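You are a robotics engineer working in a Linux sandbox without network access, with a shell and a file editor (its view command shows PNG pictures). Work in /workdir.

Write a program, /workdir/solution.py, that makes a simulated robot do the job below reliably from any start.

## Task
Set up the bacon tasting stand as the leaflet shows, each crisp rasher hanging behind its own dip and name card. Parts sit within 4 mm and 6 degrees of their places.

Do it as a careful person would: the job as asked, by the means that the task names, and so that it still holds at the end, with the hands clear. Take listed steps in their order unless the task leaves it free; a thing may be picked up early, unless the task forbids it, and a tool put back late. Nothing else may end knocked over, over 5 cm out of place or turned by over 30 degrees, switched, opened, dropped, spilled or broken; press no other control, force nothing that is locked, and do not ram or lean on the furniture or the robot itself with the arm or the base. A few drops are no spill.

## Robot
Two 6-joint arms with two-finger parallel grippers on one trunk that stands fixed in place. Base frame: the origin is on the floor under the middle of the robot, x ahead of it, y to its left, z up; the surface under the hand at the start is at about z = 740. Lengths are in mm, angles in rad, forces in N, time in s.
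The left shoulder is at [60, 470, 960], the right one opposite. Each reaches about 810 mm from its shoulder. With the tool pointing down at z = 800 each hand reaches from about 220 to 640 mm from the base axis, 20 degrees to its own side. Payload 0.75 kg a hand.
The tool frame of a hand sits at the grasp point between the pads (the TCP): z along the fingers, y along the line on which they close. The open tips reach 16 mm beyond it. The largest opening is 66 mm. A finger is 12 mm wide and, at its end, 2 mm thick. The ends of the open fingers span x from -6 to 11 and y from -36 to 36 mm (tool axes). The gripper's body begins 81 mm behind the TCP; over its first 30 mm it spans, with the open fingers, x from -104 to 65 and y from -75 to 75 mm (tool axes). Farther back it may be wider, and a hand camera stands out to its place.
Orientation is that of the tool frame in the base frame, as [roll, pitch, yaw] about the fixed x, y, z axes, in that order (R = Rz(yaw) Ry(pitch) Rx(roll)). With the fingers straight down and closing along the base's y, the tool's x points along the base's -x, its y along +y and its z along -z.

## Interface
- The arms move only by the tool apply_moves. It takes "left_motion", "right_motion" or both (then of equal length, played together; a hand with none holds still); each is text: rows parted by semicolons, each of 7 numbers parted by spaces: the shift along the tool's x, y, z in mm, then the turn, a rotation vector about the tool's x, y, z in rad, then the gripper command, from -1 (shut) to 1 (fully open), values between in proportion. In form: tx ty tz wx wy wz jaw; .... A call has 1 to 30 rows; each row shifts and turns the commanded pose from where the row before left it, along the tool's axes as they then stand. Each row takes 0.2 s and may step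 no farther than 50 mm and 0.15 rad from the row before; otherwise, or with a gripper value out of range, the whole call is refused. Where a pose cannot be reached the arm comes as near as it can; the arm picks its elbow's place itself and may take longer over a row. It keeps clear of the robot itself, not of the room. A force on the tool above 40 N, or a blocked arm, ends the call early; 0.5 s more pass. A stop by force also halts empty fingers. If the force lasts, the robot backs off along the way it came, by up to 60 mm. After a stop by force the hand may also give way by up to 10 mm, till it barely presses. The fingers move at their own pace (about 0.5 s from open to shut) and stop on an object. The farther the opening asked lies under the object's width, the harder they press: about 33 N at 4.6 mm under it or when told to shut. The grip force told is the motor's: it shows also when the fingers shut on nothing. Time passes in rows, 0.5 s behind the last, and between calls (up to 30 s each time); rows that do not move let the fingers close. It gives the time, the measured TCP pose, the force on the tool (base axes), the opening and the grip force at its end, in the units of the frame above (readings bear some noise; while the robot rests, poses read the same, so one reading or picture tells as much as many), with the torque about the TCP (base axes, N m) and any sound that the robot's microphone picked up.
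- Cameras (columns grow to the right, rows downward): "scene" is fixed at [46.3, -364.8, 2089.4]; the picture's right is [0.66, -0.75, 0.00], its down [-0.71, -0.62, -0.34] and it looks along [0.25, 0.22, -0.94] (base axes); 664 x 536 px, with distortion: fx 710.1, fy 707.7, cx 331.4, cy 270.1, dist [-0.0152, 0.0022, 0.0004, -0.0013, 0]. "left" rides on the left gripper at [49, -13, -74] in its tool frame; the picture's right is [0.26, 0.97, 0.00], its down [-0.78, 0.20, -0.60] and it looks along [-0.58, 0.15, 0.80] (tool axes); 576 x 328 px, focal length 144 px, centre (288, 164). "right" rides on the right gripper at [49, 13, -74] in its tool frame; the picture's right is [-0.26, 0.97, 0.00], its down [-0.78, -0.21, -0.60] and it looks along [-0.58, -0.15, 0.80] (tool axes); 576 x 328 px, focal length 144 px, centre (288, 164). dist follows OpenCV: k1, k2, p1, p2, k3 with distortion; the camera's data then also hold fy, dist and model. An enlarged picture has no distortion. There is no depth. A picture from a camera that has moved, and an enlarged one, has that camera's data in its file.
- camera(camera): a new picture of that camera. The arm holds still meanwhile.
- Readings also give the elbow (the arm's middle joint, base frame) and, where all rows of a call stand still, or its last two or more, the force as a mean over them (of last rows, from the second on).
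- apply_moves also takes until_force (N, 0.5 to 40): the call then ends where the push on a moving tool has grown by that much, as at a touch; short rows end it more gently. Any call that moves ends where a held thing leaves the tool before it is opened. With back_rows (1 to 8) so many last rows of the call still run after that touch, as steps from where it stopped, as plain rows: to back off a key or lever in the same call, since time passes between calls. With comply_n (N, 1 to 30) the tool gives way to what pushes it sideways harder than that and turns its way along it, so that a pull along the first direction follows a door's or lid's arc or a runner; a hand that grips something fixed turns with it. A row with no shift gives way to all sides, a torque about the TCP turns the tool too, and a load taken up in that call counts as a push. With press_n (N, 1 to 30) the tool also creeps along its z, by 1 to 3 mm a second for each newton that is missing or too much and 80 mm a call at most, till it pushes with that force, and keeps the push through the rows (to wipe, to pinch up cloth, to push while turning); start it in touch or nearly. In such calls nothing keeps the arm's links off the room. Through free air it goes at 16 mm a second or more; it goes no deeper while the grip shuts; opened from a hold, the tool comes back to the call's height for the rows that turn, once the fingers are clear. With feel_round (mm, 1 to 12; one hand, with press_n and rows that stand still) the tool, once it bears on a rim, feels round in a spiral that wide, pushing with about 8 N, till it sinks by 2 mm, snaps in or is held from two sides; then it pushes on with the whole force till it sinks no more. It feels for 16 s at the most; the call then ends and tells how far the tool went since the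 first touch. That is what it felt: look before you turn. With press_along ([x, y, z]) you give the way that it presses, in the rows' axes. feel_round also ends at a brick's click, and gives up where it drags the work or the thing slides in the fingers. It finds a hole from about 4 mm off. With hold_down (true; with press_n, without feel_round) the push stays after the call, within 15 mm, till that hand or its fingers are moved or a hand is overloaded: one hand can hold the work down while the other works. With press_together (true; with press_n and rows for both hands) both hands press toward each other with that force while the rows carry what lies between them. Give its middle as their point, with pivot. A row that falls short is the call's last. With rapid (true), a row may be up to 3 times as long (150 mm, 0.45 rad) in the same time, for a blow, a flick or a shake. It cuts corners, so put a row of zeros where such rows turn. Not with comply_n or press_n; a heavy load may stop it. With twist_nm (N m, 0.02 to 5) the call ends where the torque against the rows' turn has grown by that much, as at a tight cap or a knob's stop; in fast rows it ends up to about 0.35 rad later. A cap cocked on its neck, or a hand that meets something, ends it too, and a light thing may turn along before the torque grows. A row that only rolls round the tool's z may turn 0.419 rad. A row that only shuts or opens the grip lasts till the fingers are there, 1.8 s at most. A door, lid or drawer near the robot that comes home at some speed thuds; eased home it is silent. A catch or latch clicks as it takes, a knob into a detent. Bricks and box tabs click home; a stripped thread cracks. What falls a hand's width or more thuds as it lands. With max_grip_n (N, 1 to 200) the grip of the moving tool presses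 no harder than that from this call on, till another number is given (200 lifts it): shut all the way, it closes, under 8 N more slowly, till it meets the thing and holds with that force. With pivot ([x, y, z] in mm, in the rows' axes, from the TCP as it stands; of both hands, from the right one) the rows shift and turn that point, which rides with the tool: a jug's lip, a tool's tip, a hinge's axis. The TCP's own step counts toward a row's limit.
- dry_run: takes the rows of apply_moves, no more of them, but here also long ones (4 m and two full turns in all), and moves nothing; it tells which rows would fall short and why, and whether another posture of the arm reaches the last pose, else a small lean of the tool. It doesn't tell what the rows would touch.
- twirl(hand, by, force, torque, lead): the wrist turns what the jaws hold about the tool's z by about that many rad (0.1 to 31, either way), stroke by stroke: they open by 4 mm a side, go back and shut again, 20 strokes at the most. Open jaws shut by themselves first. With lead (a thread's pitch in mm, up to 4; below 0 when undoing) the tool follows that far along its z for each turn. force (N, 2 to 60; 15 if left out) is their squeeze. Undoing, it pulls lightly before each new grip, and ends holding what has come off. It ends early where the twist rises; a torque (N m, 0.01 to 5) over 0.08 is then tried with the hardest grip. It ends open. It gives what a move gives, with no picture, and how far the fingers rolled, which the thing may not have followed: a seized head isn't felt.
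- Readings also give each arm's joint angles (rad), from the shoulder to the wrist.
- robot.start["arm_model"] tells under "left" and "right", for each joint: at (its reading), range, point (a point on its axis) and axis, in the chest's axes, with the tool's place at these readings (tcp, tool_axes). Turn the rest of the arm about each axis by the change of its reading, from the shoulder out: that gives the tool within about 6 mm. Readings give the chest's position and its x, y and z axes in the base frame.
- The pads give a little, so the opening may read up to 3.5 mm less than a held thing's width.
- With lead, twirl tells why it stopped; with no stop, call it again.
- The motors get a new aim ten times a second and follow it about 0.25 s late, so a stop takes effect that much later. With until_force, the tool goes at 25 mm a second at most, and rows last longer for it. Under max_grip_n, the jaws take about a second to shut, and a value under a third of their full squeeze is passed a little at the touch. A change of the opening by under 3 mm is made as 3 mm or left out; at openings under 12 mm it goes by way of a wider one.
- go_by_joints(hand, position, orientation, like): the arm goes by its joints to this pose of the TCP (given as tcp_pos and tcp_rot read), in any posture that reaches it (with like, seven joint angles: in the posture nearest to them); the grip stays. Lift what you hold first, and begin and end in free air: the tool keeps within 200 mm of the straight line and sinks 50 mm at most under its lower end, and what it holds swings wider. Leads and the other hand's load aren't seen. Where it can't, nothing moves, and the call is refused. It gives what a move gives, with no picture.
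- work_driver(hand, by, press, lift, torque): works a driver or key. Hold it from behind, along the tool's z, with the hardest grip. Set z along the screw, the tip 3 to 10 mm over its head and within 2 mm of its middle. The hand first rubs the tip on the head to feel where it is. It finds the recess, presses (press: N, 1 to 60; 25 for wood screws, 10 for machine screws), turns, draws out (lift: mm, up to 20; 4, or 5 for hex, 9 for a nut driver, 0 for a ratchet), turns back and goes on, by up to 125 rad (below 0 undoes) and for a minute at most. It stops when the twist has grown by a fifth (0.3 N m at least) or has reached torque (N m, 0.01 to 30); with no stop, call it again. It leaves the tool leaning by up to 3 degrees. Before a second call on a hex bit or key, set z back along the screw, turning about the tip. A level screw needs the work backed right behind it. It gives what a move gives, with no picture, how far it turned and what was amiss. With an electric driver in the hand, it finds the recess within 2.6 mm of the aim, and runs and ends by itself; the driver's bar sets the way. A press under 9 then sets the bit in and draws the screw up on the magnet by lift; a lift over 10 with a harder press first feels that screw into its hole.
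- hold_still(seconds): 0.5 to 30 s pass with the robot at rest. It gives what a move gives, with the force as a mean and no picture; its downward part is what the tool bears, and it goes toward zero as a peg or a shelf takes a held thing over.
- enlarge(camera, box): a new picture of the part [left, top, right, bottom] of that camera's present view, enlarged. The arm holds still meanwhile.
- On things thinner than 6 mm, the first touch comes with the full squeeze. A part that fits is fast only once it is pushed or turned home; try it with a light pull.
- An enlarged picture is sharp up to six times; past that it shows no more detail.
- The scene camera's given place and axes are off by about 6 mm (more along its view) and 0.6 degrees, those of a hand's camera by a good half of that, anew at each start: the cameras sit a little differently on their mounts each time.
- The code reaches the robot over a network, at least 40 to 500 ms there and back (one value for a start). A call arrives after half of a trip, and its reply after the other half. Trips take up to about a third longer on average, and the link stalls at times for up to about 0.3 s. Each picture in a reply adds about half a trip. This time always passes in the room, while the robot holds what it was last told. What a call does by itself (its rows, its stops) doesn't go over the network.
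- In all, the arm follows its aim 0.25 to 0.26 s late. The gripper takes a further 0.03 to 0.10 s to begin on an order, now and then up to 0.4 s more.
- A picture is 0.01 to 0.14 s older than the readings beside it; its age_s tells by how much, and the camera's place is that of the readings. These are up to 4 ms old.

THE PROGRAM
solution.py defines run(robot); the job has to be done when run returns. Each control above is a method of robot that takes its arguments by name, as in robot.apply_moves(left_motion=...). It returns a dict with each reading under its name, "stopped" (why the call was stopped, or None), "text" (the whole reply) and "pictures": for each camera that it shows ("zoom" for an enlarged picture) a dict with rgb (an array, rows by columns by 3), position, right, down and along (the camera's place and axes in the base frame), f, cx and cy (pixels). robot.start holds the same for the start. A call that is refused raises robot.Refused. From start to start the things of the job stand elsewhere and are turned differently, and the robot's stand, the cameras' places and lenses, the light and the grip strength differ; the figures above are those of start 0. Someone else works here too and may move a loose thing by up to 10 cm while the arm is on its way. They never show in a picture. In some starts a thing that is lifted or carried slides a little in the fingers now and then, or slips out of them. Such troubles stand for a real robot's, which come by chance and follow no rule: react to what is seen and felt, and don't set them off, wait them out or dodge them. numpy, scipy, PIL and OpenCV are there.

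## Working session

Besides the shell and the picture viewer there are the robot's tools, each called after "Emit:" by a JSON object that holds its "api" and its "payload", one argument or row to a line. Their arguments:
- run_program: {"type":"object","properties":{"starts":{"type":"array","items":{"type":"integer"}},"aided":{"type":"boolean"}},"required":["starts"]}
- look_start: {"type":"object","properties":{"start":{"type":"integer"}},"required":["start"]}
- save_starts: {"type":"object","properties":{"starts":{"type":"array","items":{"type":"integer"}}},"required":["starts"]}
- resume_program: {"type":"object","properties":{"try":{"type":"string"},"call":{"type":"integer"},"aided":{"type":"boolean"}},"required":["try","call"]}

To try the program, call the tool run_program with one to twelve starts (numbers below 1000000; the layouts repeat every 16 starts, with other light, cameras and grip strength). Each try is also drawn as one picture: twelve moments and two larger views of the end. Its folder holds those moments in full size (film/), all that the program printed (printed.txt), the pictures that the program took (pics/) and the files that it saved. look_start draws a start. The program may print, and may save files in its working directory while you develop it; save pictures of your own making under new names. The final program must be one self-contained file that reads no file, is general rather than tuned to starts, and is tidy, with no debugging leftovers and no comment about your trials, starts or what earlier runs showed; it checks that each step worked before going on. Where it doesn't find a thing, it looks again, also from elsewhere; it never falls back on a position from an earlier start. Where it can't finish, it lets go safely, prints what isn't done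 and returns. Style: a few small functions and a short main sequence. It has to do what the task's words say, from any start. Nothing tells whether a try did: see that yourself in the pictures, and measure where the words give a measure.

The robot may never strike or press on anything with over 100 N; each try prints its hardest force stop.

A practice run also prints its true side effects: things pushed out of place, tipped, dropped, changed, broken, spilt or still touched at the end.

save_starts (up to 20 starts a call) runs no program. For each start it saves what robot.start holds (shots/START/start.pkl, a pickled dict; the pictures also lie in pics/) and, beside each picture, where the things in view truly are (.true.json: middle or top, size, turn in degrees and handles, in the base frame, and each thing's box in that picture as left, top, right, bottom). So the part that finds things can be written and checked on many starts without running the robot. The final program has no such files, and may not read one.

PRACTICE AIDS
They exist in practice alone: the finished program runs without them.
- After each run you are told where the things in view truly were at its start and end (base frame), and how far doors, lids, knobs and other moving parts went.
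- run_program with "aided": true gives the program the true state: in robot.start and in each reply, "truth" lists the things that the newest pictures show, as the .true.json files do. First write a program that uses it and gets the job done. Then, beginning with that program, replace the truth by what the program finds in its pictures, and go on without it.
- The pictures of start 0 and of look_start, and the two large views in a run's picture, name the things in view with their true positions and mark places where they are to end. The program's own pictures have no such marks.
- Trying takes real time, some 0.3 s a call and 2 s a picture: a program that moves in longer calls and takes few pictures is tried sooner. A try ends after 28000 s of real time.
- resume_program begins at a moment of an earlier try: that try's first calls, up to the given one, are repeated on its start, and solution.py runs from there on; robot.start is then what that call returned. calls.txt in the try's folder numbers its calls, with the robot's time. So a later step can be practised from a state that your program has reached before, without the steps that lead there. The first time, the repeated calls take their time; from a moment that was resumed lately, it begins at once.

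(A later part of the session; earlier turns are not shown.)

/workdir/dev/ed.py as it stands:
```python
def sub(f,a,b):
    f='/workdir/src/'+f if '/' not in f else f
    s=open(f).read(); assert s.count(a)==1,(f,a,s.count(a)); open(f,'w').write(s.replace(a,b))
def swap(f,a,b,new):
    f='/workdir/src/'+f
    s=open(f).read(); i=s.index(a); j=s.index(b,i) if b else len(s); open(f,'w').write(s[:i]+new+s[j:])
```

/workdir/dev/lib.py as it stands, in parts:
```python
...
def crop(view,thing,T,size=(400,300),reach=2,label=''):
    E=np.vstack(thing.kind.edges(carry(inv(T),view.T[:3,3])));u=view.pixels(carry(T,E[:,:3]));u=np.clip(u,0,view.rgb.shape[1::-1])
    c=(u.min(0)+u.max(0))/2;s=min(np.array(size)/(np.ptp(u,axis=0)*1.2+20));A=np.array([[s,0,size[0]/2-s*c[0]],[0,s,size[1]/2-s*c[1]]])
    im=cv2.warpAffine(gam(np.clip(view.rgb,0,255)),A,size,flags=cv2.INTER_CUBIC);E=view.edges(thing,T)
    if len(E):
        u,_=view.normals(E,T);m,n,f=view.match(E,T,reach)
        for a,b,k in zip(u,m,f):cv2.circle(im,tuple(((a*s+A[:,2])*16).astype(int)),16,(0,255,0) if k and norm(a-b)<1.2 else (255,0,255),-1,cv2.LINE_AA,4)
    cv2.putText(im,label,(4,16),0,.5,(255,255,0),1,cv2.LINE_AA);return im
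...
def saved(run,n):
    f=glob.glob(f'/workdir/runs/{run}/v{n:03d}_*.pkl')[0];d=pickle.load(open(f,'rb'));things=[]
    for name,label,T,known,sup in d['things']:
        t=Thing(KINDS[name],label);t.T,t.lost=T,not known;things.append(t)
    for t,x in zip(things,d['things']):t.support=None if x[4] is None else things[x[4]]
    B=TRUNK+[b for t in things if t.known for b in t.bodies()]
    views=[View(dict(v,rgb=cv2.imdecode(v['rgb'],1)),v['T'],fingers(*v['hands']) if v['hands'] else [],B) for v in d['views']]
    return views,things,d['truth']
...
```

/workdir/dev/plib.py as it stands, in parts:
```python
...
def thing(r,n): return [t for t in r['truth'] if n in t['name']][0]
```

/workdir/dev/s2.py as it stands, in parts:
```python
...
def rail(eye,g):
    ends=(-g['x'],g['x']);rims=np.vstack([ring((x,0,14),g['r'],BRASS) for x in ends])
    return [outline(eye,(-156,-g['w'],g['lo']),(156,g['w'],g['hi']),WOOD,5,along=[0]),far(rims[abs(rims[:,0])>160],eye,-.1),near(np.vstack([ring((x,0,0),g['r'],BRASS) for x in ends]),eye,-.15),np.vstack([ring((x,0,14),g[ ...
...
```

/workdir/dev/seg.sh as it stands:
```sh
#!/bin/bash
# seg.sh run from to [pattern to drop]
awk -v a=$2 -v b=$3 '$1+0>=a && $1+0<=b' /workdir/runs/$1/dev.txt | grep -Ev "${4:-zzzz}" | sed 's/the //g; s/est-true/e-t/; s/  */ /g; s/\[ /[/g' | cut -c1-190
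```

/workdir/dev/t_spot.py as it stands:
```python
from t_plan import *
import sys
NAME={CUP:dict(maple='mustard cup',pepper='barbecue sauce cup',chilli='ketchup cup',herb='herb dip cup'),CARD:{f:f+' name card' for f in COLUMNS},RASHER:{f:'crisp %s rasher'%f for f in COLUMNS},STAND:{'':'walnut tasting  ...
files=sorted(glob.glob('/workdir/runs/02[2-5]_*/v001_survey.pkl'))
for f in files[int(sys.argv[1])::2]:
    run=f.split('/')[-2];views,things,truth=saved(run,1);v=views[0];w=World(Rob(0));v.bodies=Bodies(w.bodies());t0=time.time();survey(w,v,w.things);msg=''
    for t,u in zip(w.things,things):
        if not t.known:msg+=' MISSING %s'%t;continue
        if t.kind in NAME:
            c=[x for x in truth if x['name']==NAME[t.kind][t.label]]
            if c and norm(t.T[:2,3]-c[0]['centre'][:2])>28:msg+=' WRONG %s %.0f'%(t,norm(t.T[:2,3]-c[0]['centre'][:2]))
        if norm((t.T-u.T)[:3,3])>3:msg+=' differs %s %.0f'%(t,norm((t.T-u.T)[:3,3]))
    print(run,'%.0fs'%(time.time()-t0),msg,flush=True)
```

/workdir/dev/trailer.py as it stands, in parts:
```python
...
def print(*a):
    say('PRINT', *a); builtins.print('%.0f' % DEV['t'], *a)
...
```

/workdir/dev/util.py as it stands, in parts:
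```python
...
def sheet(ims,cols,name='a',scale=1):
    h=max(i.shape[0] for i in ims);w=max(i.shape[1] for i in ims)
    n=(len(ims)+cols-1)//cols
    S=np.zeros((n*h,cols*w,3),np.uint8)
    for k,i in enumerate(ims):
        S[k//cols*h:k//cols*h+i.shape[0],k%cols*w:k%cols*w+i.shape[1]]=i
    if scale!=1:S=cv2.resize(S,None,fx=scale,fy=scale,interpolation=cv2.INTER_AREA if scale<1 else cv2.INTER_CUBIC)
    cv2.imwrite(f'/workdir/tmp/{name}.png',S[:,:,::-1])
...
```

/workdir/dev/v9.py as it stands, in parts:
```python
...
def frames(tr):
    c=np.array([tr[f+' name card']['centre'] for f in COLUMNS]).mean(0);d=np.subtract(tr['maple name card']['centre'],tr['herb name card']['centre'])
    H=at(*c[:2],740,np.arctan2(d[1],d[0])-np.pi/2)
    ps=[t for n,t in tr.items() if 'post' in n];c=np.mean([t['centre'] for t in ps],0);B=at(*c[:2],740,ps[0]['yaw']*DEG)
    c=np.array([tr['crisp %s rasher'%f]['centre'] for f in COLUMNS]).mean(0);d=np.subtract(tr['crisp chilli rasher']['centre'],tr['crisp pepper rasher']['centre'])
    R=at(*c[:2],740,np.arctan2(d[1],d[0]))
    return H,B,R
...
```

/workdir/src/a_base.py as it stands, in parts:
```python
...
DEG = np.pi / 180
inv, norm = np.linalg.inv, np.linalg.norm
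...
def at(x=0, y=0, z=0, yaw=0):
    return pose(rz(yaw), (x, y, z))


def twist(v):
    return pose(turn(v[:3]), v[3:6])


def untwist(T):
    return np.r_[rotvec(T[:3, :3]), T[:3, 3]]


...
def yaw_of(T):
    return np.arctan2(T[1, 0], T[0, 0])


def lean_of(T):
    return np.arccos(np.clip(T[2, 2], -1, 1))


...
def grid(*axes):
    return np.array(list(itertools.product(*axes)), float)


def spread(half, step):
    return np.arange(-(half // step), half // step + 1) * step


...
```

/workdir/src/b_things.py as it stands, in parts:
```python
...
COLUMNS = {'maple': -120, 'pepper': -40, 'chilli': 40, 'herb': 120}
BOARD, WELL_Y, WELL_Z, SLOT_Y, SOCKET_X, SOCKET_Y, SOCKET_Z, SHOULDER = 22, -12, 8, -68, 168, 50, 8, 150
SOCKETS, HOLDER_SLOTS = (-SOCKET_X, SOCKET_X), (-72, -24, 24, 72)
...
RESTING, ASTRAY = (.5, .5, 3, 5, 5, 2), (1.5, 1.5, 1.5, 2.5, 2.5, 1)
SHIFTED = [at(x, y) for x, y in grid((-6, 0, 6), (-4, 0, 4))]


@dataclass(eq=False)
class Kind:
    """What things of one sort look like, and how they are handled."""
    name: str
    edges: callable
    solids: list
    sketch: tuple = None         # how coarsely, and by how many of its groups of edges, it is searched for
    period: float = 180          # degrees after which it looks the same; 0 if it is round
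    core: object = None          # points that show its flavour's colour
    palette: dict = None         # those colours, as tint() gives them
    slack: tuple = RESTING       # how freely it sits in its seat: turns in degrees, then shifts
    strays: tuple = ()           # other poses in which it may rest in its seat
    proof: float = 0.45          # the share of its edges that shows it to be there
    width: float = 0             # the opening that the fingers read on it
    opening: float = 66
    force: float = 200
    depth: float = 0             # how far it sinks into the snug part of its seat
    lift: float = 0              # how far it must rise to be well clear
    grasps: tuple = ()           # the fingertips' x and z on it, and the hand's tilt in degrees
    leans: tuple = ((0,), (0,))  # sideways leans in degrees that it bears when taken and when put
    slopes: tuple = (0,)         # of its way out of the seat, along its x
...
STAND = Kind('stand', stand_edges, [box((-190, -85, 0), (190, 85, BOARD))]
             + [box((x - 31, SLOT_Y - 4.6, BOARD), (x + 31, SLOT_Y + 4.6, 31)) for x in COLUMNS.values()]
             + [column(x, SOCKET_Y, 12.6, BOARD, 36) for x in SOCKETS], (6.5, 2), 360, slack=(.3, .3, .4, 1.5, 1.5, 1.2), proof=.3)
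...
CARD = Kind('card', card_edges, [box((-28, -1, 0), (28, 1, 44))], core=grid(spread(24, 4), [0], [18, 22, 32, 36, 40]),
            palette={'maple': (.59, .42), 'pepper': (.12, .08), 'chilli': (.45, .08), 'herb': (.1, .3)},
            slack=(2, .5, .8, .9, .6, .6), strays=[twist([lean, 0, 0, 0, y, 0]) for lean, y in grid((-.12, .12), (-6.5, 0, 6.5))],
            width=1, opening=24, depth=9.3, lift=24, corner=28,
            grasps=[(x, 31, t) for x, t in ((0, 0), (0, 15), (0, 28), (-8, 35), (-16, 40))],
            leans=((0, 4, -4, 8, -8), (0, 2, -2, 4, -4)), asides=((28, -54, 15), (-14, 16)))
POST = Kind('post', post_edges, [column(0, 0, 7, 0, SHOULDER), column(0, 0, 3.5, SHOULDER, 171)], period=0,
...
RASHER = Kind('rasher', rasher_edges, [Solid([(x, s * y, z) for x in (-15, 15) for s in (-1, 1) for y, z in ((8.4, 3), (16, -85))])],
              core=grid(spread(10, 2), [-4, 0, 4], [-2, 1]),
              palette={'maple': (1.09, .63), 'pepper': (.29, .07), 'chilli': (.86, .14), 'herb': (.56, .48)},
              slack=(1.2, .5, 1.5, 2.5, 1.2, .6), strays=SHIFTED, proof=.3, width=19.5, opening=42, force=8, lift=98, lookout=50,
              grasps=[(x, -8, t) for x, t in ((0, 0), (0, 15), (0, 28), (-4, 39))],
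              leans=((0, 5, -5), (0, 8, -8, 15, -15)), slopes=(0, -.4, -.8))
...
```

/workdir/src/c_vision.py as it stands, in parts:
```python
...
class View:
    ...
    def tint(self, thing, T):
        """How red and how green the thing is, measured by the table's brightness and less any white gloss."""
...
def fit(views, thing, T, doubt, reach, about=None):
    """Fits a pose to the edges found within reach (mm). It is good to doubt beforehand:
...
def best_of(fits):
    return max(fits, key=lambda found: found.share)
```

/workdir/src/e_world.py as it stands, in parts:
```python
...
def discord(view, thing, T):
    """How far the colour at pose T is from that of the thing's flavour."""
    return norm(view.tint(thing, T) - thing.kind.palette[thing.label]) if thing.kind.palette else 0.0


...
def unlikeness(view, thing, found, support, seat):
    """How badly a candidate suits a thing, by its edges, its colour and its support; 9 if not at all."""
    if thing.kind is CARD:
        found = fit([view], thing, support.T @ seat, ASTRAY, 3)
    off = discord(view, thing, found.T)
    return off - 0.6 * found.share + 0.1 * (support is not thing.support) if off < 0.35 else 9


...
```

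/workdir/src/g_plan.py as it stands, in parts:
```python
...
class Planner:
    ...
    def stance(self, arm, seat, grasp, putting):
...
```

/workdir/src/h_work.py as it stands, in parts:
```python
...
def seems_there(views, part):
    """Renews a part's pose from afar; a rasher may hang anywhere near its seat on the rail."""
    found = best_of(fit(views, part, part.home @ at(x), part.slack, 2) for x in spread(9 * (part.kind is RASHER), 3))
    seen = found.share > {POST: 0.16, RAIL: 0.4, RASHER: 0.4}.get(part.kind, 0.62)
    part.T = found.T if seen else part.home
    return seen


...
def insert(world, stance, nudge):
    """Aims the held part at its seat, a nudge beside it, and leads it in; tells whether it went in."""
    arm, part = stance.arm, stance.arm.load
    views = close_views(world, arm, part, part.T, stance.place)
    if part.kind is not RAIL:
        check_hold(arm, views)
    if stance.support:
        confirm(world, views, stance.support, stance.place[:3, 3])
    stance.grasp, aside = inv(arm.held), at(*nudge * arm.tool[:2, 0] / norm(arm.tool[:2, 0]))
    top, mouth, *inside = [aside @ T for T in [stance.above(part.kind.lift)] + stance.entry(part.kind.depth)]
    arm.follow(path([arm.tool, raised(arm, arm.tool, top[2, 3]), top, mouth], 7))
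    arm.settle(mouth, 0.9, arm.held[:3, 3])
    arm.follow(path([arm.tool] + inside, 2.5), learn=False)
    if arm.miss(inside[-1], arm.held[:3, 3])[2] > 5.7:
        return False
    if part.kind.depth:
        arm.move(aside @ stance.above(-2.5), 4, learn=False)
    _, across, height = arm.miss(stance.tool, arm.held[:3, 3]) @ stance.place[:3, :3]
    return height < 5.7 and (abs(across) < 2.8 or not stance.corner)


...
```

```bash
cd /workdir; ls runs | tail -22; for r in runs/03*; do awk '/PUT the .* card/{c=1} /PUT the .* (cup|post|rail|rasher)/{c=0} c&&/insert/{print}' $r/dev.txt | sed 's/.*insert//; s/array//; s/  */ /g; s/.gap.*//' | tr '\n' ' '; echo; done; cat dev/t_plan.py | head -50
```

```text
025_start15
025_start2
025_start8
026_start8
027_start8
028_start8
029_start0
029_start10
029_start2
029_start8
030_start0
030_start10
030_start2
030_start8
031_start17
031_start19
031_start20
031_start26
032_start21
032_start22
032_start23
032_start25
 True 0 (([-0.1, 1.5, 0.9]),   True 0 (([-0.1, -1.4, 1.3]),   True 0 (([-0.2, -0.1, 0.8]),   True 0 (([ 0.3, -2.2, 0.2]),  
 True 0 (([ 0.2, -0.5, 0.4]),   True 0 (([-0.1, 0.2, 0.9]),   True 0 (([ 0.4, -2. , 0.8]),   True 0 (([ 0.4, -1.8, 1.2]),   True 0 (([-0. , -0.9, 0.6]),  
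 True 0 (([0.7, 0. , 1.6]),   True 0 (([ 0.9, -1.8, -0.6]),   True 0 (([ 0.5, 0. , -0.8]),   True 0 (([1.1, 0.3, 0.7]),   True 0 (([ 2.2, -1.3, 1.1]),  
 False 0 (([ 0.4, -0.8, 9.9]),   True 1.5 (([-0.3, -0.8, 3.7]),   False 0 (([4.1, 2. , 1.8]),   False 1.5 (([5. , 1.6, 0.8]),   False -1.5 (([4.2, 4.1, 1.6]),   True 0 (([-0.1, 0.7, 1.8]),   True 0 (([-0.9, 1. , 0.6]),   True 0 (([0.5, 0.6, 0.4]),   True 0 (([-1.4, 2.5, -0. ]),   True 0 (([-0.4, -0.9, 0.7]),  
 True 0 (([-0.5, -1.6, 0.4]),   True 0 (([-0.2, 0.2, 0.7]),   True 0 (([ 0.1, -1.1, -0. ]),   True 0 (([-0.2, -1.2, 0.4]),   True 0 (([-0. , -0.1, 2.2]),  
 True 0 (([ 0.5, 0.2, -0.7]),   True 0 (([1.5, 0.1, 0.8]),   True 0 (([ 1.6, -0.8, 0.5]),   True 0 (([1.2, 0.3, 1.8]),  
 True 0 (([ 0.6, -0.3, 0.7]),   True 0 (([-0.7, -1.3, 0.6]),   True 0 (([0.3, 0.1, 0.3]),   True 0 (([-0.2, -1.1, 0.5]),   True 0 (([-0.3, -1.1, 0.7]),  
 True 0 (([ 0.2, -2.5, 1.1]),   True 0 (([ 0.1, -0.5, 1.2]),   True 0 (([-0. , -1.4, 2.1]),   True 0 (([-0.3, -1.3, 1. ]),   True 0 (([-0.1, -0.9, 1. ]),  
 True 0 (([ 0.4, -0.1, -1. ]),   True 0 (([ 0.8, -0.1, 0.1]),   True 0 (([ 1.5, -0.9, 1.2]),   True 0 (([ 0.9, -0.5, 0.5]),  
 True 0 (([ 0.7, -0. , -0.4]),   True 0 (([1., 2., 1.]),  
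 False 0 (([ 1.7, -5.2, 12.6]),   False 1.5 (([ 2.4, -3. , 13.2]),   True -1.5 (([-0.9, -3.1, 2.3]),   False 0 (([ 3. , 3.1, 11.6]),   False 1.5 (([ 4.3, -0.4, 10.5]),   True -1.5 (([ 0.1, 1.6, -0.8]),   True 0 (([-0.5, -0.7, 2.1]),   True 0 (([-0.6, -1.5, 1.5]),   True 0 (([ 0.3, -1.5, 3.9]),  
 True 0 (([-0.5, -1.6, 1.6]),   True 0 (([-0.2, -0.6, 0.6]),   True 0 (([-0.2, -1.3, 1. ]),   True 0 (([-0.2, -0.6, 1.8]),  
from s4 import *
import sys,json,os
class Rob:
    def __init__(s,k):s.start=pickle.load(open(f'../shots/{k}/start.pkl','rb'))
def world_of(k):
    if k>=13:
        w=World(Rob(0));_,things,truth=saved({13:'022_start13',14:'025_start14',15:'025_start15'}[k],5 if k==13 else 2)
        for t,u in zip(w.things,things):
            t.T,t.lost,t.support=u.T,u.lost,u.support and w.things[things.index(u.support)]
        for t in w.things:t.seat=inv(t.support.T)@t.T if t.support else t.T
        return w
    w=World(Rob(k));L=truth_things(k)
    for t in w.things:
        if t.kind is LEAFLET:t.T=pickle.load(open('../tmp/leaf%d.pkl'%k,'rb'))
        else:
            u=[u for u in L if u.kind is t.kind and (u.label==t.label or t.kind is POST)][0];L.remove(u);t.T=u.T
        t.lost=False
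    for t in w.things:
        if t.support:t.seat=inv(t.support.T)@t.T
        else:t.seat=t.T
    return w
if __name__=='__main__':
  for k in map(int,sys.argv[1:]):
    w=world_of(k);msg='';t0=time.time()
    for step in w.steps:
        queue=list(step);fails=0
        queue.sort(key=lambda p:-norm((w.stand.T@p.goal)[:2,3]-p.T[:2,3]))
        while queue and fails<6:
            p=queue.pop(0)
            try:
                m=''
                for leg in range(3):
                    a,b=Planner(w,p).first_leg();w.rest(p,b.support,b.seat)
                    m+=' %s%d%s(%.0f+%.0f)'%(a.arm.side[0].upper(),round(np.arccos(-a.grasp[2,2])/DEG),''.join('~%.0f'%(lean_of(s.posture)/DEG) for s in (a,b)) if lean_of(a.posture)+lean_of(b.posture)>.01 else '',a.cost,b.cost)
                    if w.is_placed(p):break
                msg+=' |'+p.label[:2]+m
            except Trouble as e:msg+=' | NO '+p.label;queue.append(p);fails+=1
        msg+=' ##'
    print(k,'%.0fs'%(time.time()-t0),msg.rstrip(),flush=True)
```

```bash
cd /workdir/dev; grep -n -E "TAKE|PUT|insert" ../runs/032_start23/dev.txt | grep -A3 card | cut -c1-170 | head -40; grep CALIBRATED ../runs/032_start23/dev.txt
```

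```text
192: 651.1 #269 TAKE the herb card left corner 0 tilt 0 lean 0 slope 0.0 cost 0.4 at [415.8 209.8 752. ] on the card holder cpu 83
197: 662.4 #274 PUT the herb card left corner -28 tilt 0 lean 0 slope 0.0 cost 0.3 at [398.2  19.2 762. ] on the stand
204: 678.7 #281   insert False 0 (array([ 1.7, -5.2, 12.6]), 'gap', 0.6)
211: 692.9 #288   insert False 1.5 (array([ 2.4, -3. , 13.2]), 'gap', 0.6)
220: 710.6 #297   insert True -1.5 (array([-0.9, -3.1,  2.3]), 'gap', 0.6)
230: 749.1 #311 TAKE the herb card right corner 0 tilt 15 lean 0 slope 0.0 cost 0.8 at [398.9  19.3 761.6] on the stand cpu 86
236: 761.8 #317 PUT the herb card right corner -28 tilt 15 lean 0 slope 0.0 cost 1.0 at [ 402.6 -220.6  761.5] on the stand
244: 781.3 #325   insert False 0 (array([ 3. ,  3.1, 11.6]), 'gap', 0.6)
253: 798.8 #334   insert False 1.5 (array([ 4.3, -0.4, 10.5]), 'gap', 1.0)
264: 819.7 #345   insert True -1.5 (array([ 0.1,  1.6, -0.8]), 'gap', 1.0)
274: 852.4 #357 TAKE the chilli card left corner 0 tilt 40 lean 0 slope 0.0 cost 1.8 at [511.1 218.6 751.6] on the card holder cpu 88
278: 861.7 #361 PUT the chilli card left corner -28 tilt 40 lean 0 slope 0.0 cost 2.4 at [ 401.7 -140.1  761.8] on the stand
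288: 886.9 #372   insert True 0 (array([-0.5, -0.7,  2.1]), 'gap', 0.6)
298: 902.3 #381 TAKE the pepper card left corner 0 tilt 28 lean 0 slope 0.0 cost 1.4 at [463.7 214.4 751.6] on the card holder cpu 89
305: 916.5 #388 PUT the pepper card left corner -28 tilt 28 lean 0 slope 0.0 cost 1.2 at [400.  -60.4 761. ] on the stand
311: 932.3 #394   insert True 0 (array([-0.6, -1.5,  1.5]), 'gap', 0.6)
321: 947.6 #403 TAKE the maple card left corner 0 tilt 0 lean 0 slope 0.0 cost 0.5 at [559.2 223.1 752.2] on the card holder cpu 90
325: 956.9 #407 PUT the maple card left corner -28 tilt 0 lean 0 slope 0.0 cost 0.3 at [398.2  19.9 761.6] on the stand
334: 977.8 #416   insert True 0 (array([ 0.3, -1.5,  3.9]), 'gap', 0.6)
359:1011.9 #431 TAKE the second post left corner 0 tilt 10 lean 0 slope 0.0 cost 0.0 at [300.6 199.  743.6] on the post block cpu 93
363:1022.4 #435 PUT the second post left corner 0 tilt 10 lean 0 slope 0.0 cost 0.6 at [515.6  69.2 748. ] on the stand
 223.8 #93 CALIBRATED (array([ 1. ,  0.2, -0.4, -0.8,  3.5,  2.6]), array([-0.2, -0.2,  0.2]), array([-1.1, -1.8,  7.5]), array([ 0.2, -0.1,  0. ,  1.2, -0.2, -1.7])) (array([ 0.6,  0.2, -0.8,  0.5, -0.2, -3.1]), array([-0.2,  0.3,  0.1]), array([-0. , -0.3,  6.6]), array([-0. ,  0. ,  0. , -0.7, -0.9, -2.7])) est-true [1.2 4.5 0. ] yaw 0.9 tilt 0
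```

```bash
cd /workdir/dev; ./seg.sh 032_start23 640 830; ./seg.sh 032_start23 940 1010
```

```text
 651.1 #269 fit card holder 0.90 [-0.3 0.2 -0. ] [-0.1 0.3 0. ]
 651.1 #269 fit herb card 0.82 [-0. 0.4 0.2] [0.4 -0.6 -0.1]
 651.1 #269 inspect herb card v021_inspect_herb_card e-t [-3.4 4.6 0.1] yaw 0.4 tilt 0 off [-430.2 20.3 -9.9] lean 0.4
 651.1 #269 TAKE herb card left corner 0 tilt 0 lean 0 slope 0.0 cost 0.4 at [415.8 209.8 752. ] on card holder cpu 83
 654.3 #270 move z 832 miss [1.7 -0.2 -0.6] [-0.2 -0.2 0.1] strain -0.66
 656.4 #271 move z 799 miss [-0.7 1.8 1.3] [0.3 0.4 0.1] strain -0.57
 658.1 #272 move z 799 miss [0.4 0.2 -1.4] [0.1 0. 0.1] strain -0.57
 662.4 #274 move z 823 miss [-0.6 0. -1.3] [0. 0. 0.1] strain -0.63
 662.4 #274 PUT herb card left corner -28 tilt 0 lean 0 slope 0.0 cost 0.3 at [398.2 19.2 762. ] on stand
 667.6 #277 fit herb card 0.88 [-0.7 -0.1 -0.4] [0.7 0.3 0.2]
 667.6 #277 hold gap 0.6 e-t [-0.8 5.1 0.2] yaw 0.8 tilt 0
 667.6 #277 fit stand 0.92 [-0.1 -0.1 -0.6] [0.2 -0. -0.1]
 667.6 #277 aim e-t [0.9 4.3 -0.3] yaw 0.8 tilt 0 v022_aim_herb_card
 672.8 #279 move z 824 miss [-1.9 -1.8 0.1] [-0.2 0.1 -0.1] strain -0.39
 674.5 #280 move z 824 miss [0.3 0.2 -0.1] [-0. -0. 0.1] strain -0.39
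 678.7 #281 insert False 0 (array([1.7, -5.2, 12.6]), 'gap', 0.6)
 680.8 #282 move z 831 miss [-0.1 -0.5 0.6] [-0.1 0.1 0.1] strain -0.29
 683.3 #285 fit herb card 0.93 [-0. -0. -0.2] [0.3 0.8 0.5]
 683.3 #285 hold gap 0.6 e-t [-0.9 4.5 0.5] yaw 0.5 tilt 2
 683.3 #285 fit stand 0.93 [-0. -0.1 -0.7] [0.2 -0. -0.1]
 683.3 #285 aim e-t [0.9 4.2 -0.4] yaw 0.8 tilt 0 v023_aim_herb_card
 688.5 #287 move z 824 miss [0.4 -0.5 0.8] [-0.2 -0.3 -0.3] strain -0.41
 692.9 #288 insert False 1.5 (array([2.4, -3. , 13.2]), 'gap', 0.6)
 695.0 #289 move z 830 miss [0. -1.5 2.7] [-0.2 0.1 0.1] strain -0.31
 697.4 #292 fit herb card 0.93 [0.2 -0. -0.1] [-0.1 1.4 0.1]
 697.4 #292 hold gap 0.6 e-t [-0.9 3.9 -0.1] yaw -0.1 tilt 2
 697.4 #292 fit stand 0.92 [-0.1 -0.1 -0.8] [0.2 -0. -0.1]
 697.4 #292 aim e-t [0.9 4.3 -0.5] yaw 0.8 tilt 0 v024_aim_herb_card
 702.9 #294 move z 823 miss [0.3 -0.1 1.5] [-0. -0. 0.] strain -0.41
 704.6 #295 move z 823 miss [-0.8 0.3 -0. ] [0.1 0.2 -0.2] strain -0.41
 710.6 #297 move z 804 miss [-0.9 -1.6 4.8] [-0.2 0. -0.1] strain -0.28
 710.6 #297 insert True -1.5 (array([-0.9, -3.1, 2.3]), 'gap', 0.6)
 712.4 #298 move z 809 miss [-0.1 -0.4 0.1] [-0. -0.1 -0. ] strain -0.29
 716.2 #300 move z 841 miss [-0.8 -2.5 -1.8] [-0.2 0.1 -0.1] strain -0.34
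 718.3 #301 move z 841 miss [-0.4 0.7 -2.1] [0.2 0.1 -0.1] strain -0.40
 718.3 #303 fit stand 0.78 [0.3 0.3 -0.4] [0.1 -0. 0. ]
 718.3 #303 fit herb card 0.93 [1.4 0.1 0.3] [-0.3 0.1 -0.2]
 718.3 #303 inspect herb card v025_inspect_herb_card e-t [-0.2 3.5 -0.1] yaw -0.2 tilt 0 off [-238.6 0.1 0.3] lean 0.3
 749.1 #311 fit stand 0.80 [-0.1 0.7 -0.4] [0.1 0. -0.1]
 749.1 #311 fit herb card 0.94 [1.1 0.4 0.3] [-0.1 0.1 0.7]
 749.1 #311 inspect herb card v026_inspect_herb_card e-t [0.3 4.1 -0.1] yaw 0.6 tilt 0 off [-238.9 0.4 0.3] lean 0.2
 749.1 #311 TAKE herb card right corner 0 tilt 15 lean 0 slope 0.0 cost 0.8 at [398.9 19.3 761.6] on stand cpu 86
 752.0 #312 move z 841 miss [2.4 -0.3 0.9] [0.2 -0.4 -0.4] strain -0.33
 754.1 #313 move z 809 miss [0.1 -3.1 -3.5] [-0.7 0.1 0.1] strain -0.29
 756.0 #314 move z 809 miss [2. -0.3 2.4] [0.1 -0.4 0. ] strain -0.29
 757.7 #315 move z 809 miss [-0.3 -1. 1.5] [-0.1 0.1 0. ] strain -0.29
 761.8 #317 move z 833 miss [-0. 0.6 3.9] [-0. -0.1 0.3] strain -0.32
 761.8 #317 PUT herb card right corner -28 tilt 15 lean 0 slope 0.0 cost 1.0 at [402.6 -220.6 761.5] on stand
 768.5 #320 fit herb card 0.94 [0.3 -0.1 -0.3] [-0.2 0.4 -0.1]
 768.5 #320 hold gap 0.6 e-t [2.9 4.1 -0.6] yaw 1.2 tilt 1
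 768.5 #320 fit stand 0.89 [0.2 0.2 -0.3] [0.1 0. 0.1]
 768.5 #320 aim e-t [1.3 4.3 -0. ] yaw 1.0 tilt 0 v027_aim_herb_card
 773.7 #322 move z 827 miss [1.6 1. 0.4] [0. -0.5 0. ] strain -0.45
 775.5 #323 move z 827 miss [0.7 1.1 0.6] [0.2 -0.2 -0.2] strain -0.45
 777.2 #324 move z 827 miss [-0.4 0.7 0.1] [0.2 -0. -0.2] strain -0.45
 781.3 #325 insert False 0 (array([3. , 3.1, 11.6]), 'gap', 0.6)
 783.4 #326 move z 834 miss [-2.5 -1.7 -0.8] [-0.2 0.3 0. ] strain -0.51
 785.8 #329 fit herb card 0.94 [-0.1 -0. -0.3] [0. 1.1 0. ]
 785.8 #329 hold gap 0.6 e-t [2.7 4.4 0.2] yaw 1.1 tilt 1
 785.8 #329 fit stand 0.91 [-0.1 0.3 -0.1] [0.1 0. 0.1]
 785.8 #329 aim e-t [1.3 4.5 0.2] yaw 1.0 tilt 0 v028_aim_herb_card
 791.1 #331 move z 826 miss [2.2 1. 0.3] [0.1 -0.6 -0.2] strain -0.45
 792.9 #332 move z 826 miss [-0.7 0.9 0.3] [0.3 0.2 0. ] strain -0.45
 794.6 #333 move z 826 miss [-0.1 -0.4 -0.1] [-0. 0. -0.1] strain -0.45
 798.8 #334 insert False 1.5 (array([4.3, -0.4, 10.5]), 'gap', 1.0)
 800.9 #335 move z 834 miss [1. -0.8 -0.3] [-0. -0.3 0.2] strain -0.50
 803.3 #338 fit herb card 0.95 [-0.5 -0.1 -0.5] [-0.1 1.1 -0. ]
 803.3 #338 hold gap 0.6 e-t [2.9 4.2 -0.6] yaw 0.9 tilt 1
 803.3 #338 fit stand 0.90 [0.2 0.2 -0.2] [0.1 0.1 0.1]
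 803.3 #338 aim e-t [1.2 4.3 0.1] yaw 1.0 tilt 0 v029_aim_herb_card
 808.5 #340 move z 826 miss [2.6 -0.9 1.1] [-0.1 -0.4 -0.2] strain -0.44
 810.2 #341 move z 826 miss [-1.1 0.8 -0.9] [0. 0.1 0.1] strain -0.44
 812.0 #342 move z 826 miss [1.1 -0.6 -0.4] [-0.1 -0.1 -0.1] strain -0.44
 813.7 #343 move z 826 miss [-1.9 -1. -0.2] [-0.1 0.3 0. ] strain -0.44
 819.7 #345 move z 807 miss [0.1 0.1 1.7] [0.2 0.3 0.2] strain -0.42
 819.7 #345 insert True -1.5 (array([0.1, 1.6, -0.8]), 'gap', 1.0)
 821.4 #346 move z 808 miss [-0.4 0.3 0.1] [0.1 0.1 0. ] strain -0.43
 826.1 #348 move z 841 miss [2. 1.7 0.6] [0.2 -0.1 0.1] strain -0.51
 828.2 #349 move z 841 miss [0.6 -0.4 -1.5] [0. 0. -0.1] strain -0.46
 828.2 #351 fit stand 0.65 [-0.7 0.6 -0.2] [0. -0. -0.2]
 828.2 #351 fit herb card 0.91 [0.2 0.1 0.4] [-0.1 -0. 0.5]
 828.2 #351 inspect herb card v030_inspect_herb_card e-t [3. 4.8 0.2] yaw 1.3 tilt 0 off [0.2 0.1 0.4] lean 0.1
 940.0 #398 move z 839 miss [2.2 0.6 0.6] [0.1 -0.1 -0.2] strain -0.40
 940.0 #400 fit stand 0.69 [-0.6 0.1 -0.5] [0. 0.1 0.1]
 940.0 #400 fit pepper card 0.74 [0.3 -0.4 0.3] [2.5 -0.1 -0.4]
 940.0 #400 inspect pepper card v036_inspect_pepper_card e-t [0.3 4.6 -0.3] yaw 0.6 tilt 3 off [0.3 -0.4 0.3] lean 2.5
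 947.6 #403 fit card holder 0.79 [-0.8 0.2 0.2] [-0.3 0.1 -0.4]
 947.6 #403 fit maple card 0.93 [-0.8 -0.1 -0.4] [0.6 0.4 -0.1]
 947.6 #403 inspect maple card v037_inspect_maple_card e-t [-3.5 5.5 -0.2] yaw 1.0 tilt 0 off [-199.5 164.8 -10.1] lean 0.6
 947.6 #403 TAKE maple card left corner 0 tilt 0 lean 0 slope 0.0 cost 0.5 at [559.2 223.1 752.2] on card holder cpu 90
 950.5 #404 move z 832 miss [-0.2 -1.6 0.5] [-0.1 0.3 0.3] strain -0.31
 952.6 #405 move z 799 miss [-0.1 0.5 -0.7] [-0.1 -0.1 -0.3] strain -0.26
 956.9 #407 move z 823 miss [0.8 0.3 -2.6] [-0.1 -0.1 0.1] strain -0.30
 956.9 #407 PUT maple card left corner -28 tilt 0 lean 0 slope 0.0 cost 0.3 at [398.2 19.9 761.6] on stand
 962.9 #410 fit maple card 0.93 [-0.7 0.3 -0. ] [-0.6 -0.7 -0.2]
 962.9 #410 hold gap 0.6 e-t [-0.1 3.7 -0.7] yaw 1.4 tilt 0
 962.9 #410 fit stand 0.93 [-0.1 0.2 -0.9] [0.2 -0. -0.1]
 962.9 #410 aim e-t [1.2 4.3 -0.6] yaw 0.9 tilt 0 v038_aim_maple_card
 968.0 #412 move z 825 miss [1.6 -0.4 0.7] [-0.1 -0.3 0.1] strain -0.38
 969.8 #413 move z 825 miss [-1.2 -0.3 0.4] [-0.2 0.3 -0.2] strain -0.38
 971.5 #414 move z 825 miss [0.7 -0.1 0.6] [-0.1 -0.1 -0. ] strain -0.38
 977.8 #416 move z 805 miss [0.3 -1.5 6.4] [-0.2 -0.2 -0. ] strain -0.24
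 977.8 #416 insert True 0 (array([0.3, -1.5, 3.9]), 'gap', 0.6)
 979.5 #417 move z 811 miss [-0.2 -0.1 0.2] [0. 0. -0.] strain -0.24
 983.3 #419 move z 841 miss [-0.5 -0.9 0.7] [-0. -0.2 -0.1] strain -0.28
 985.4 #420 move z 841 miss [0.7 0.4 2. ] [-0.1 0. 0.2] strain -0.35
 985.4 #422 fit stand 0.78 [0.1 0. -0.5] [0.1 -0. -0. ]
 985.4 #422 fit maple card 0.62 [-1.4 1.6 1. ] [0.8 0.9 -1. ]
 985.4 #422 inspect maple card v039_inspect_maple_card e-t [0.5 2.2 -3.6] yaw -0.1 tilt 9 off [-1.4 1.6 1. ] lean 1.2
1000.8 #427 fit stand 0.96 [-0. 0.2 0. ] [0. 0. 0.]
1000.8 #427 fit maple cup 0.92 [-0.4 0.5 0.2] [-0. 0.2 -0. ]
1000.8 #427 fit pepper cup 0.91 [0.4 0.9 0. ] [0.1 0.2 0. ]
1000.8 #427 fit chilli cup 0.93 [-0.4 0.5 0.1] [0.1 0.1 -0. ]
1000.8 #427 fit herb cup 0.93 [-0.5 1.3 0.2] [0. 0. -0.]
1000.8 #427 fit maple card 0.69 [-2.2 -1.2 0.3] [-3.7 0.2 0.2]
1000.8 #427 fit pepper card 0.82 [0.1 -0.1 -0. ] [0.1 0.1 0.1]
1000.8 #427 fit chilli card 0.85 [0.1 -0.1 0. ] [-0.6 0.1 0.3]
1000.8 #427 fit herb card 0.79 [-0.1 0.2 0.1] [-0.4 -0.1 0.4]
1000.8 #427 REVIEW v040_review amiss [] stand [0. 0. 0.] 
```

```bash
cd /workdir/dev; cat > /tmp/e1.py <<'E'
from ed import *
sub('h_work.py',"return height < 5.7 and (abs(across) < 2.8 or not stance.corner)","return max(height, abs(across)) < 2.9 if stance.corner else height < 5.7")
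sub('b_things.py',"""SHIFTED = [at(x, y) for x, y in grid((-6, 0, 6), (-4, 0, 4))]
""","""SHIFTED = [at(x, y) for x, y in grid((-6, 0, 6), (-4, 0, 4))]
LEANING = [twist([lean, 0, 0, 0, y, 0]) for lean, y in grid((-.12, .12), (-6.5, 0, 6.5))]
ONE_END_UP = [twist([0, -.165 * end, 0, 3 * end, 0, 4.6]) for end in (-1, 1)]
""")
sub('b_things.py',"strays=[twist([lean, 0, 0, 0, y, 0]) for lean, y in grid((-.12, .12), (-6.5, 0, 6.5))],\n            width=1","strays=LEANING + ONE_END_UP, lapses=ONE_END_UP, width=1")
sub('b_things.py',"""    proof: float = 0.45 ""","""    lapses: tuple = ()           # such poses that show even from afar
    proof: float = 0.45 """)
sub('b_things.py',"""    palette: dict = None         # those colours, as tint() gives them
""","""    palette: dict = None         # those colours, as tint() gives them
    sheen: tuple = (1, 1)        # how much duller or brighter they may look
""")
sub('b_things.py',"""'chilli': (.45, .08), 'herb': (.1, .3)},""","""'chilli': (.45, .08), 'herb': (.1, .3)}, sheen=(.8, 1.8),""")
sub('b_things.py',"leans=((0, 4, -4, 8, -8), (0, 2, -2, 4, -4))","leans=(spread(16, 4), spread(4, 2))")
sub('b_things.py',"strays=SHIFTED, proof=.3, width=19.5","strays=SHIFTED, lapses=[at(x) for x in (-9, -6, -3, 3, 6, 9)],\n              proof=.3, width=19.5")
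sub('e_world.py',"""    return norm(view.tint(thing, T) - thing.kind.palette[thing.label]) if thing.kind.palette else 0.0
""","""    if not thing.kind.palette:
        return 0.0
    seen, due = view.tint(thing, T), np.array(thing.kind.palette[thing.label])
    return norm(seen - due * np.clip(seen @ due / (due @ due), *thing.kind.sheen))
""")
sub('e_world.py',"""    if thing.kind is CARD:
        found =""","""    if thing.support and support is not thing.support and not thing.kind.sketch:
        return 9
    if thing.kind is CARD:
        found =""")
sub('h_work.py',"""    \"\"\"Renews a part's pose from afar; a rasher may hang anywhere near its seat on the rail.\"\"\"
    found = best_of(fit(views, part, part.home @ at(x), part.slack, 2) for x in spread(9 * (part.kind is RASHER), 3))
""","""    \"\"\"Renews a part's pose from afar.\"\"\"
    found = best_of(fit(views, part, part.home @ lapse, part.slack, 2) for lapse in [at(), *part.kind.lapses])
""")
E
python3 /tmp/e1.py
cat > u3.py <<'E'
# card hypotheses in reviews and close views
from lib import *
import sys,re
H=[at()]+ONE_END_UP
for run in sorted(glob.glob('/workdir/runs/03*'))[int(sys.argv[1])::2]:
    run=run.split('/')[-1];msg=run+'\n'
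    for f in sorted(glob.glob(f'/workdir/runs/{run}/v*_review.pkl'))[1:]:
        views,things,truth=saved(run,int(f.split('/')[-1][1:4]));st=things[0];m=''
        for t in things:
            if t.kind is CARD and t.known and t.support is st:
                home=st.T@at(COLUMNS[t.label],SLOT_Y,BOARD)
                s=[fit(views,t,home@h,t.slack,2).share for h in H]
                if max(s[1:])>s[0]-.04:m+=' %s %s'%(t.label,np.round(s,2))
        if m:msg+='   '+f.split('/')[-1][:4]+m+'\n'
    print(msg,end='',flush=True)
E
(python3 u3.py 0 > /tmp/o0 &  python3 u3.py 1 > /tmp/o1; wait); cat /tmp/o0 /tmp/o1
```

```text
Traceback (most recent call last):
  File "/tmp/e1.py", line 1, in <module>
    from ed import *
ModuleNotFoundError: No module named 'ed'
Traceback (most recent call last):
Traceback (most recent call last):
  File "/workdir/dev/u3.py", line 4, in <module>
    H=[at()]+ONE_END_UP
             ^^^^^^^^^^
  File "/workdir/dev/u3.py", line 4, in <module>
    H=[at()]+ONE_END_UP
             ^^^^^^^^^^
NameError: name 'ONE_END_UP' is not defined
NameError: name 'ONE_END_UP' is not defined
```

```bash
cd /workdir/dev; PYTHONPATH=. python3 /tmp/e1.py; (python3 u3.py 0 > /tmp/o0 &  python3 u3.py 1 > /tmp/o1; wait); cat /tmp/o0 /tmp/o1
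```

```text
030_start0
030_start2
   v048 maple [0.82 0.84 0.75]
031_start17
031_start20
032_start21
032_start23
   v040 maple [0.69 0.84 0.56] pepper [0.82 0.82 0.76]
   v051 maple [0.7  0.81 0.56] pepper [0.83 0.81 0.78]
   v055 maple [0.69 0.82 0.56] pepper [0.83 0.81 0.78]
   v068 maple [0.71 0.83 0.56] pepper [0.83 0.81 0.77]
   v071 maple [0.72 0.75 0.56] pepper [0.83 0.81 0.77]
030_start10
030_start8
031_start19
   v032 maple [0.84 0.67 0.81] chilli [0.6  0.6  0.48]
   v035 pepper [0.6  0.59 0.55]
   v037 maple [0.82 0.7  0.83] pepper [0.6  0.57 0.49]
   v048 pepper [0.57 0.59 0.57]
   v050 pepper [0.6  0.58 0.51]
   v057 pepper [0.61 0.59 0.5 ]
   v059 pepper [0.6  0.61 0.56] chilli [0.79 0.66 0.77]
   v061 maple [0.84 0.69 0.83] pepper [0.61 0.59 0.5 ]
   v075 maple [0.82 0.68 0.78] pepper [0.58 0.57 0.58]
   v077 pepper [0.55 0.59 0.53] chilli [0.81 0.66 0.77]
   v079 maple [0.83 0.65 0.81] pepper [0.63 0.6  0.54]
031_start26
   v061 chilli [0.81 0.74 0.8 ]
   v064 chilli [0.81 0.74 0.77]
032_start22
032_start25
```

```bash
cd /workdir/dev; cat > /tmp/e1.py <<'E'
from ed import *
sub('h_work.py',"""    \"\"\"Renews a part's pose from afar.\"\"\"
    found = best_of(fit(views, part, part.home @ lapse, part.slack, 2) for lapse in [at(), *part.kind.lapses])
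""","""    \"\"\"Renews a part's pose from afar; in doubt it stands upright.\"\"\"
    fits = [fit(views, part, part.home @ lapse, part.slack, 2) for lapse in [at(), *part.kind.lapses]]
    found = max(fits, key=lambda found: found.share - lean_of(found.T) / 4)
""")
E
PYTHONPATH=. python3 /tmp/e1.py
cat > u4.py <<'E'
# card hypotheses in close views
from lib import *
import sys,re
for run in sorted(glob.glob('/workdir/runs/03*'))[int(sys.argv[1])::2]:
    run=run.split('/')[-1];msg=run+'\n'
    for f in sorted(glob.glob(f'/workdir/runs/{run}/v*_inspect_*_card.pkl')):
        views,things,truth=saved(run,int(f.split('/')[-1][1:4]));lab=f.split('_')[-2]
        t=[t for t in things if t.kind is CARD and t.label==lab][0]
        if not t.support:continue
        seats=[at(x,SLOT_Y,BOARD) for x in COLUMNS.values()] if t.support.kind is STAND else [at(0,y,12) for y in HOLDER_SLOTS]
        home=min((t.support.T@s for s in seats),key=lambda T:norm((T-t.T)[:3,3]));home=home@at(yaw=np.pi*(abs(yaw_of(inv(home)@t.T))>1.5))
        a=fit(views,t,home,t.slack,3).share
        if a<.8:msg+='   %s %s %.2f %s\n'%(f.split('/')[-1][:4],lab,a,np.round([fit(views,t,home@h,t.slack,3).share for h in CARD.strays],2).tolist())
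    print(msg,end='',flush=True)
E
(python3 u4.py 0 > /tmp/o0 &  python3 u4.py 1 > /tmp/o1; wait); cat /tmp/o0 /tmp/o1
sed -i "s#02\[2-5\]_\*#0[23][0-9]_*#" t_spot.py
```

```text
030_start0
   v020 herb 0.79 [0.35, 0.76, 0.14, 0.2, 0.85, 0.42, 0.6, 0.56]
   v021 chilli 0.79 [0.45, 0.29, 0.49, 0.22, 0.77, 0.62, 0.63, 0.6]
   v023 chilli 0.77 [0.68, 0.5, 0.17, 0.57, 0.32, 0.45, 0.57, 0.62]
   v026 pepper 0.73 [0.65, 0.5, 0.25, 0.75, 0.5, 0.72, 0.58, 0.5]
   v029 maple 0.76 [0.63, 0.78, 0.19, 0.6, 0.33, 0.66, 0.62, 0.62]
   v031 pepper 0.30 [0.41, 0.24, 0.32, 0.56, 0.65, 0.25, 0.26, 0.46]
   v033 pepper 0.53 [0.38, 0.2, 0.26, 0.53, 0.67, 0.14, 0.27, 0.43]
   v035 pepper 0.53 [0.39, 0.18, 0.25, 0.57, 0.68, 0.16, 0.29, 0.48]
   v036 pepper 0.79 [0.67, 0.66, 0.33, 0.75, 0.43, 0.57, 0.7, 0.57]
030_start2
   v025 chilli 0.76 [0.57, 0.54, 0.55, 0.18, 0.72, 0.62, 0.62, 0.58]
   v027 chilli 0.77 [0.68, 0.18, 0.23, 0.62, 0.74, 0.5, 0.55, 0.62]
   v031 maple 0.79 [0.67, 0.26, 0.7, 0.17, 0.75, 0.68, 0.47, 0.68]
   v033 maple 0.71 [0.6, 0.69, 0.08, 0.69, 0.32, 0.6, 0.54, 0.55]
031_start17
   v026 chilli 0.76 [0.65, 0.46, 0.41, 0.16, 0.76, 0.56, 0.65, 0.51]
   v028 chilli 0.79 [0.66, 0.77, 0.21, 0.54, 0.49, 0.51, 0.6, 0.64]
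   v034 maple 0.76 [0.68, 0.78, 0.06, 0.66, 0.32, 0.62, 0.64, 0.6]
031_start20
   v025 chilli 0.79 [0.68, 0.91, 0.27, 0.72, 0.47, 0.87, 0.6, 0.64]
   v027 chilli 0.79 [0.72, 0.88, 0.25, 0.73, 0.45, 0.76, 0.62, 0.63]
   v028 pepper 0.72 [0.48, 0.4, 0.55, 0.22, 0.49, 0.64, 0.65, 0.67]
   v033 maple 0.75 [0.63, 0.79, 0.08, 0.59, 0.37, 0.58, 0.54, 0.61]
032_start21
   v023 chilli 0.67 [0.66, 0.68, 0.22, 0.51, 0.84, 0.37, 0.53, 0.61]
   v024 pepper 0.77 [0.73, 0.38, 0.54, 0.15, 0.77, 0.64, 0.65, 0.58]
   v026 pepper 0.73 [0.73, 0.27, 0.24, 0.67, 0.34, 0.51, 0.63, 0.59]
   v029 maple 0.74 [0.69, 0.84, 0.06, 0.61, 0.35, 0.68, 0.65, 0.58]
032_start23
   v033 chilli 0.73 [0.65, 0.81, 0.28, 0.53, 0.91, 0.52, 0.54, 0.66]
   v036 pepper 0.73 [0.7, 0.23, 0.35, 0.63, 0.79, 0.48, 0.57, 0.55]
   v039 maple 0.63 [0.64, 0.52, 0.38, 0.7, 0.26, 0.7, 0.7, 0.41]
030_start10
   v025 herb 0.79 [0.64, 0.79, 0.09, 0.15, 0.28, 0.64, 0.81, 0.43]
   v033 chilli 0.73 [0.67, 0.75, 0.23, 0.56, 0.84, 0.42, 0.52, 0.69]
   v034 pepper 0.66 [0.47, 0.42, 0.6, 0.19, 0.33, 0.71, 0.49, 0.64]
   v039 maple 0.78 [0.6, 0.83, 0.06, 0.57, 0.24, 0.65, 0.62, 0.59]
030_start8
031_start19
   v022 herb 0.73 [0.44, 0.72, 0.19, 0.21, 0.88, 0.39, 0.59, 0.54]
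   v025 chilli 0.75 [0.63, 0.77, 0.26, 0.52, 0.84, 0.45, 0.64, 0.69]
   v028 pepper 0.72 [0.69, 0.72, 0.18, 0.54, 0.79, 0.58, 0.61, 0.66]
   v031 maple 0.72 [0.7, 0.87, 0.2, 0.66, 0.73, 0.62, 0.65, 0.57]
   v033 chilli 0.79 [0.72, 0.21, 0.02, 0.6, 0.78, 0.76, 0.67, 0.73]
   v036 pepper 0.76 [0.66, 0.36, 0.34, 0.78, 0.5, 0.67, 0.7, 0.64]
   v038 pepper 0.73 [0.71, 0.37, 0.41, 0.77, 0.45, 0.6, 0.68, 0.54]
   v049 pepper 0.77 [0.67, 0.36, 0.37, 0.75, 0.41, 0.6, 0.72, 0.56]
   v051 pepper 0.77 [0.67, 0.3, 0.3, 0.75, 0.42, 0.69, 0.68, 0.61]
   v053 pepper 0.79 [0.66, 0.4, 0.4, 0.78, 0.45, 0.67, 0.66, 0.6]
   v058 pepper 0.77 [0.69, 0.41, 0.31, 0.79, 0.44, 0.64, 0.68, 0.55]
   v060 pepper 0.73 [0.69, 0.26, 0.29, 0.78, 0.43, 0.58, 0.66, 0.65]
   v062 pepper 0.73 [0.68, 0.5, 0.36, 0.75, 0.43, 0.63, 0.73, 0.61]
   v078 pepper 0.76 [0.68, 0.38, 0.37, 0.76, 0.45, 0.65, 0.69, 0.68]
   v080 pepper 0.77 [0.68, 0.35, 0.36, 0.7, 0.44, 0.62, 0.69, 0.54]
   v081 pepper 0.77 [0.67, 0.39, 0.39, 0.73, 0.46, 0.66, 0.7, 0.6]
031_start26
   v019 herb 0.75 [0.61, 0.76, 0.12, 0.11, 0.34, 0.58, 0.82, 0.53]
   v027 chilli 0.71 [0.67, 0.52, 0.24, 0.59, 0.3, 0.46, 0.54, 0.71]
   v028 pepper 0.66 [0.53, 0.54, 0.67, 0.22, 0.32, 0.74, 0.48, 0.61]
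   v030 pepper 0.78 [0.74, 0.77, 0.22, 0.68, 0.5, 0.61, 0.65, 0.59]
   v033 maple 0.72 [0.6, 0.88, 0.09, 0.6, 0.33, 0.56, 0.57, 0.61]
032_start22
   v029 maple 0.14 [0.55, 0.13, 0.04, 0.68, 0.59, 0.19, 0.2, 0.43]
   v032 maple 0.18 [0.38, 0.15, 0.02, 0.71, 0.55, 0.41, 0.22, 0.4]
   v035 maple 0.16 [0.39, 0.12, 0.01, 0.73, 0.55, 0.42, 0.23, 0.45]
   v038 maple 0.16 [0.42, 0.13, 0.02, 0.7, 0.54, 0.37, 0.21, 0.43]
032_start25
   v032 chilli 0.78 [0.64, 0.54, 0.21, 0.54, 0.82, 0.47, 0.52, 0.69]
```

```bash
cd /workdir/dev; cat > u5.py <<'E'
from lib import *
views,things,truth=saved('032_start23',39);t=[t for t in things if t.kind is CARD and t.label=='maple'][0];st=things[0]
print([x for x in truth if x['name']=='maple name card'],[x for x in truth if 'stand' in x['name']],st.T[:3,3],yaw_of(st.T)/DEG)
home=st.T@at(-120,SLOT_Y,BOARD);ims=[]
for h in [at()]+ONE_END_UP[:1]+[twist([0,.165,0,x,0,4.6])@twist([l,0,0,0,0,0]) for x,l in((0,0),(-3,.05),(-3,-.05),(-6,0))]:
    f=fit(views,t,home@h,t.slack,3);print(round(f.share,2),untwist(inv(home)@f.T)/np.repeat([DEG,1],3));ims.append(crop(views[1],t,f.T,(500,400)))
sheet(ims[:2]+[crop(views[0],t,f.T,(500,400))],3)
E
python3 u5.py
```

```text
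[{'name': 'maple name card', 'centre': [399.0, 18.0, 788.0], 'size': [56.0, 2.0, 44.0], 'yaw': -90.0, 'tilt': 9, 'foot_top_z': [762.0, 814.0]}] [{'name': 'walnut tasting stand', 'centre': [467.0, -104.0, 758.0], 'size': [380.0, 170.0, 36.0], 'yaw': -90.0, 'tilt': 0, 'foot_top_z': [740.0, 776.0]}] [468.22 -99.82 739.62] -89.086485420693
0.63 [ 0.94  0.79 -0.9  -1.26  1.57  1.11]
0.7 [ 0.18  9.09 -0.22 -5.7   0.46  4.53]
0.7 [ 0.19  8.9   0.47 -4.24  0.64  4.44]
0.7 [ 0.27  9.08 -0.22 -5.68  0.49  4.58]
0.76 [-1.    9.83 -0.54 -5.66  0.24  4.43]
0.71 [-0.13  9.29 -0.12 -5.91  0.19  4.61]
```

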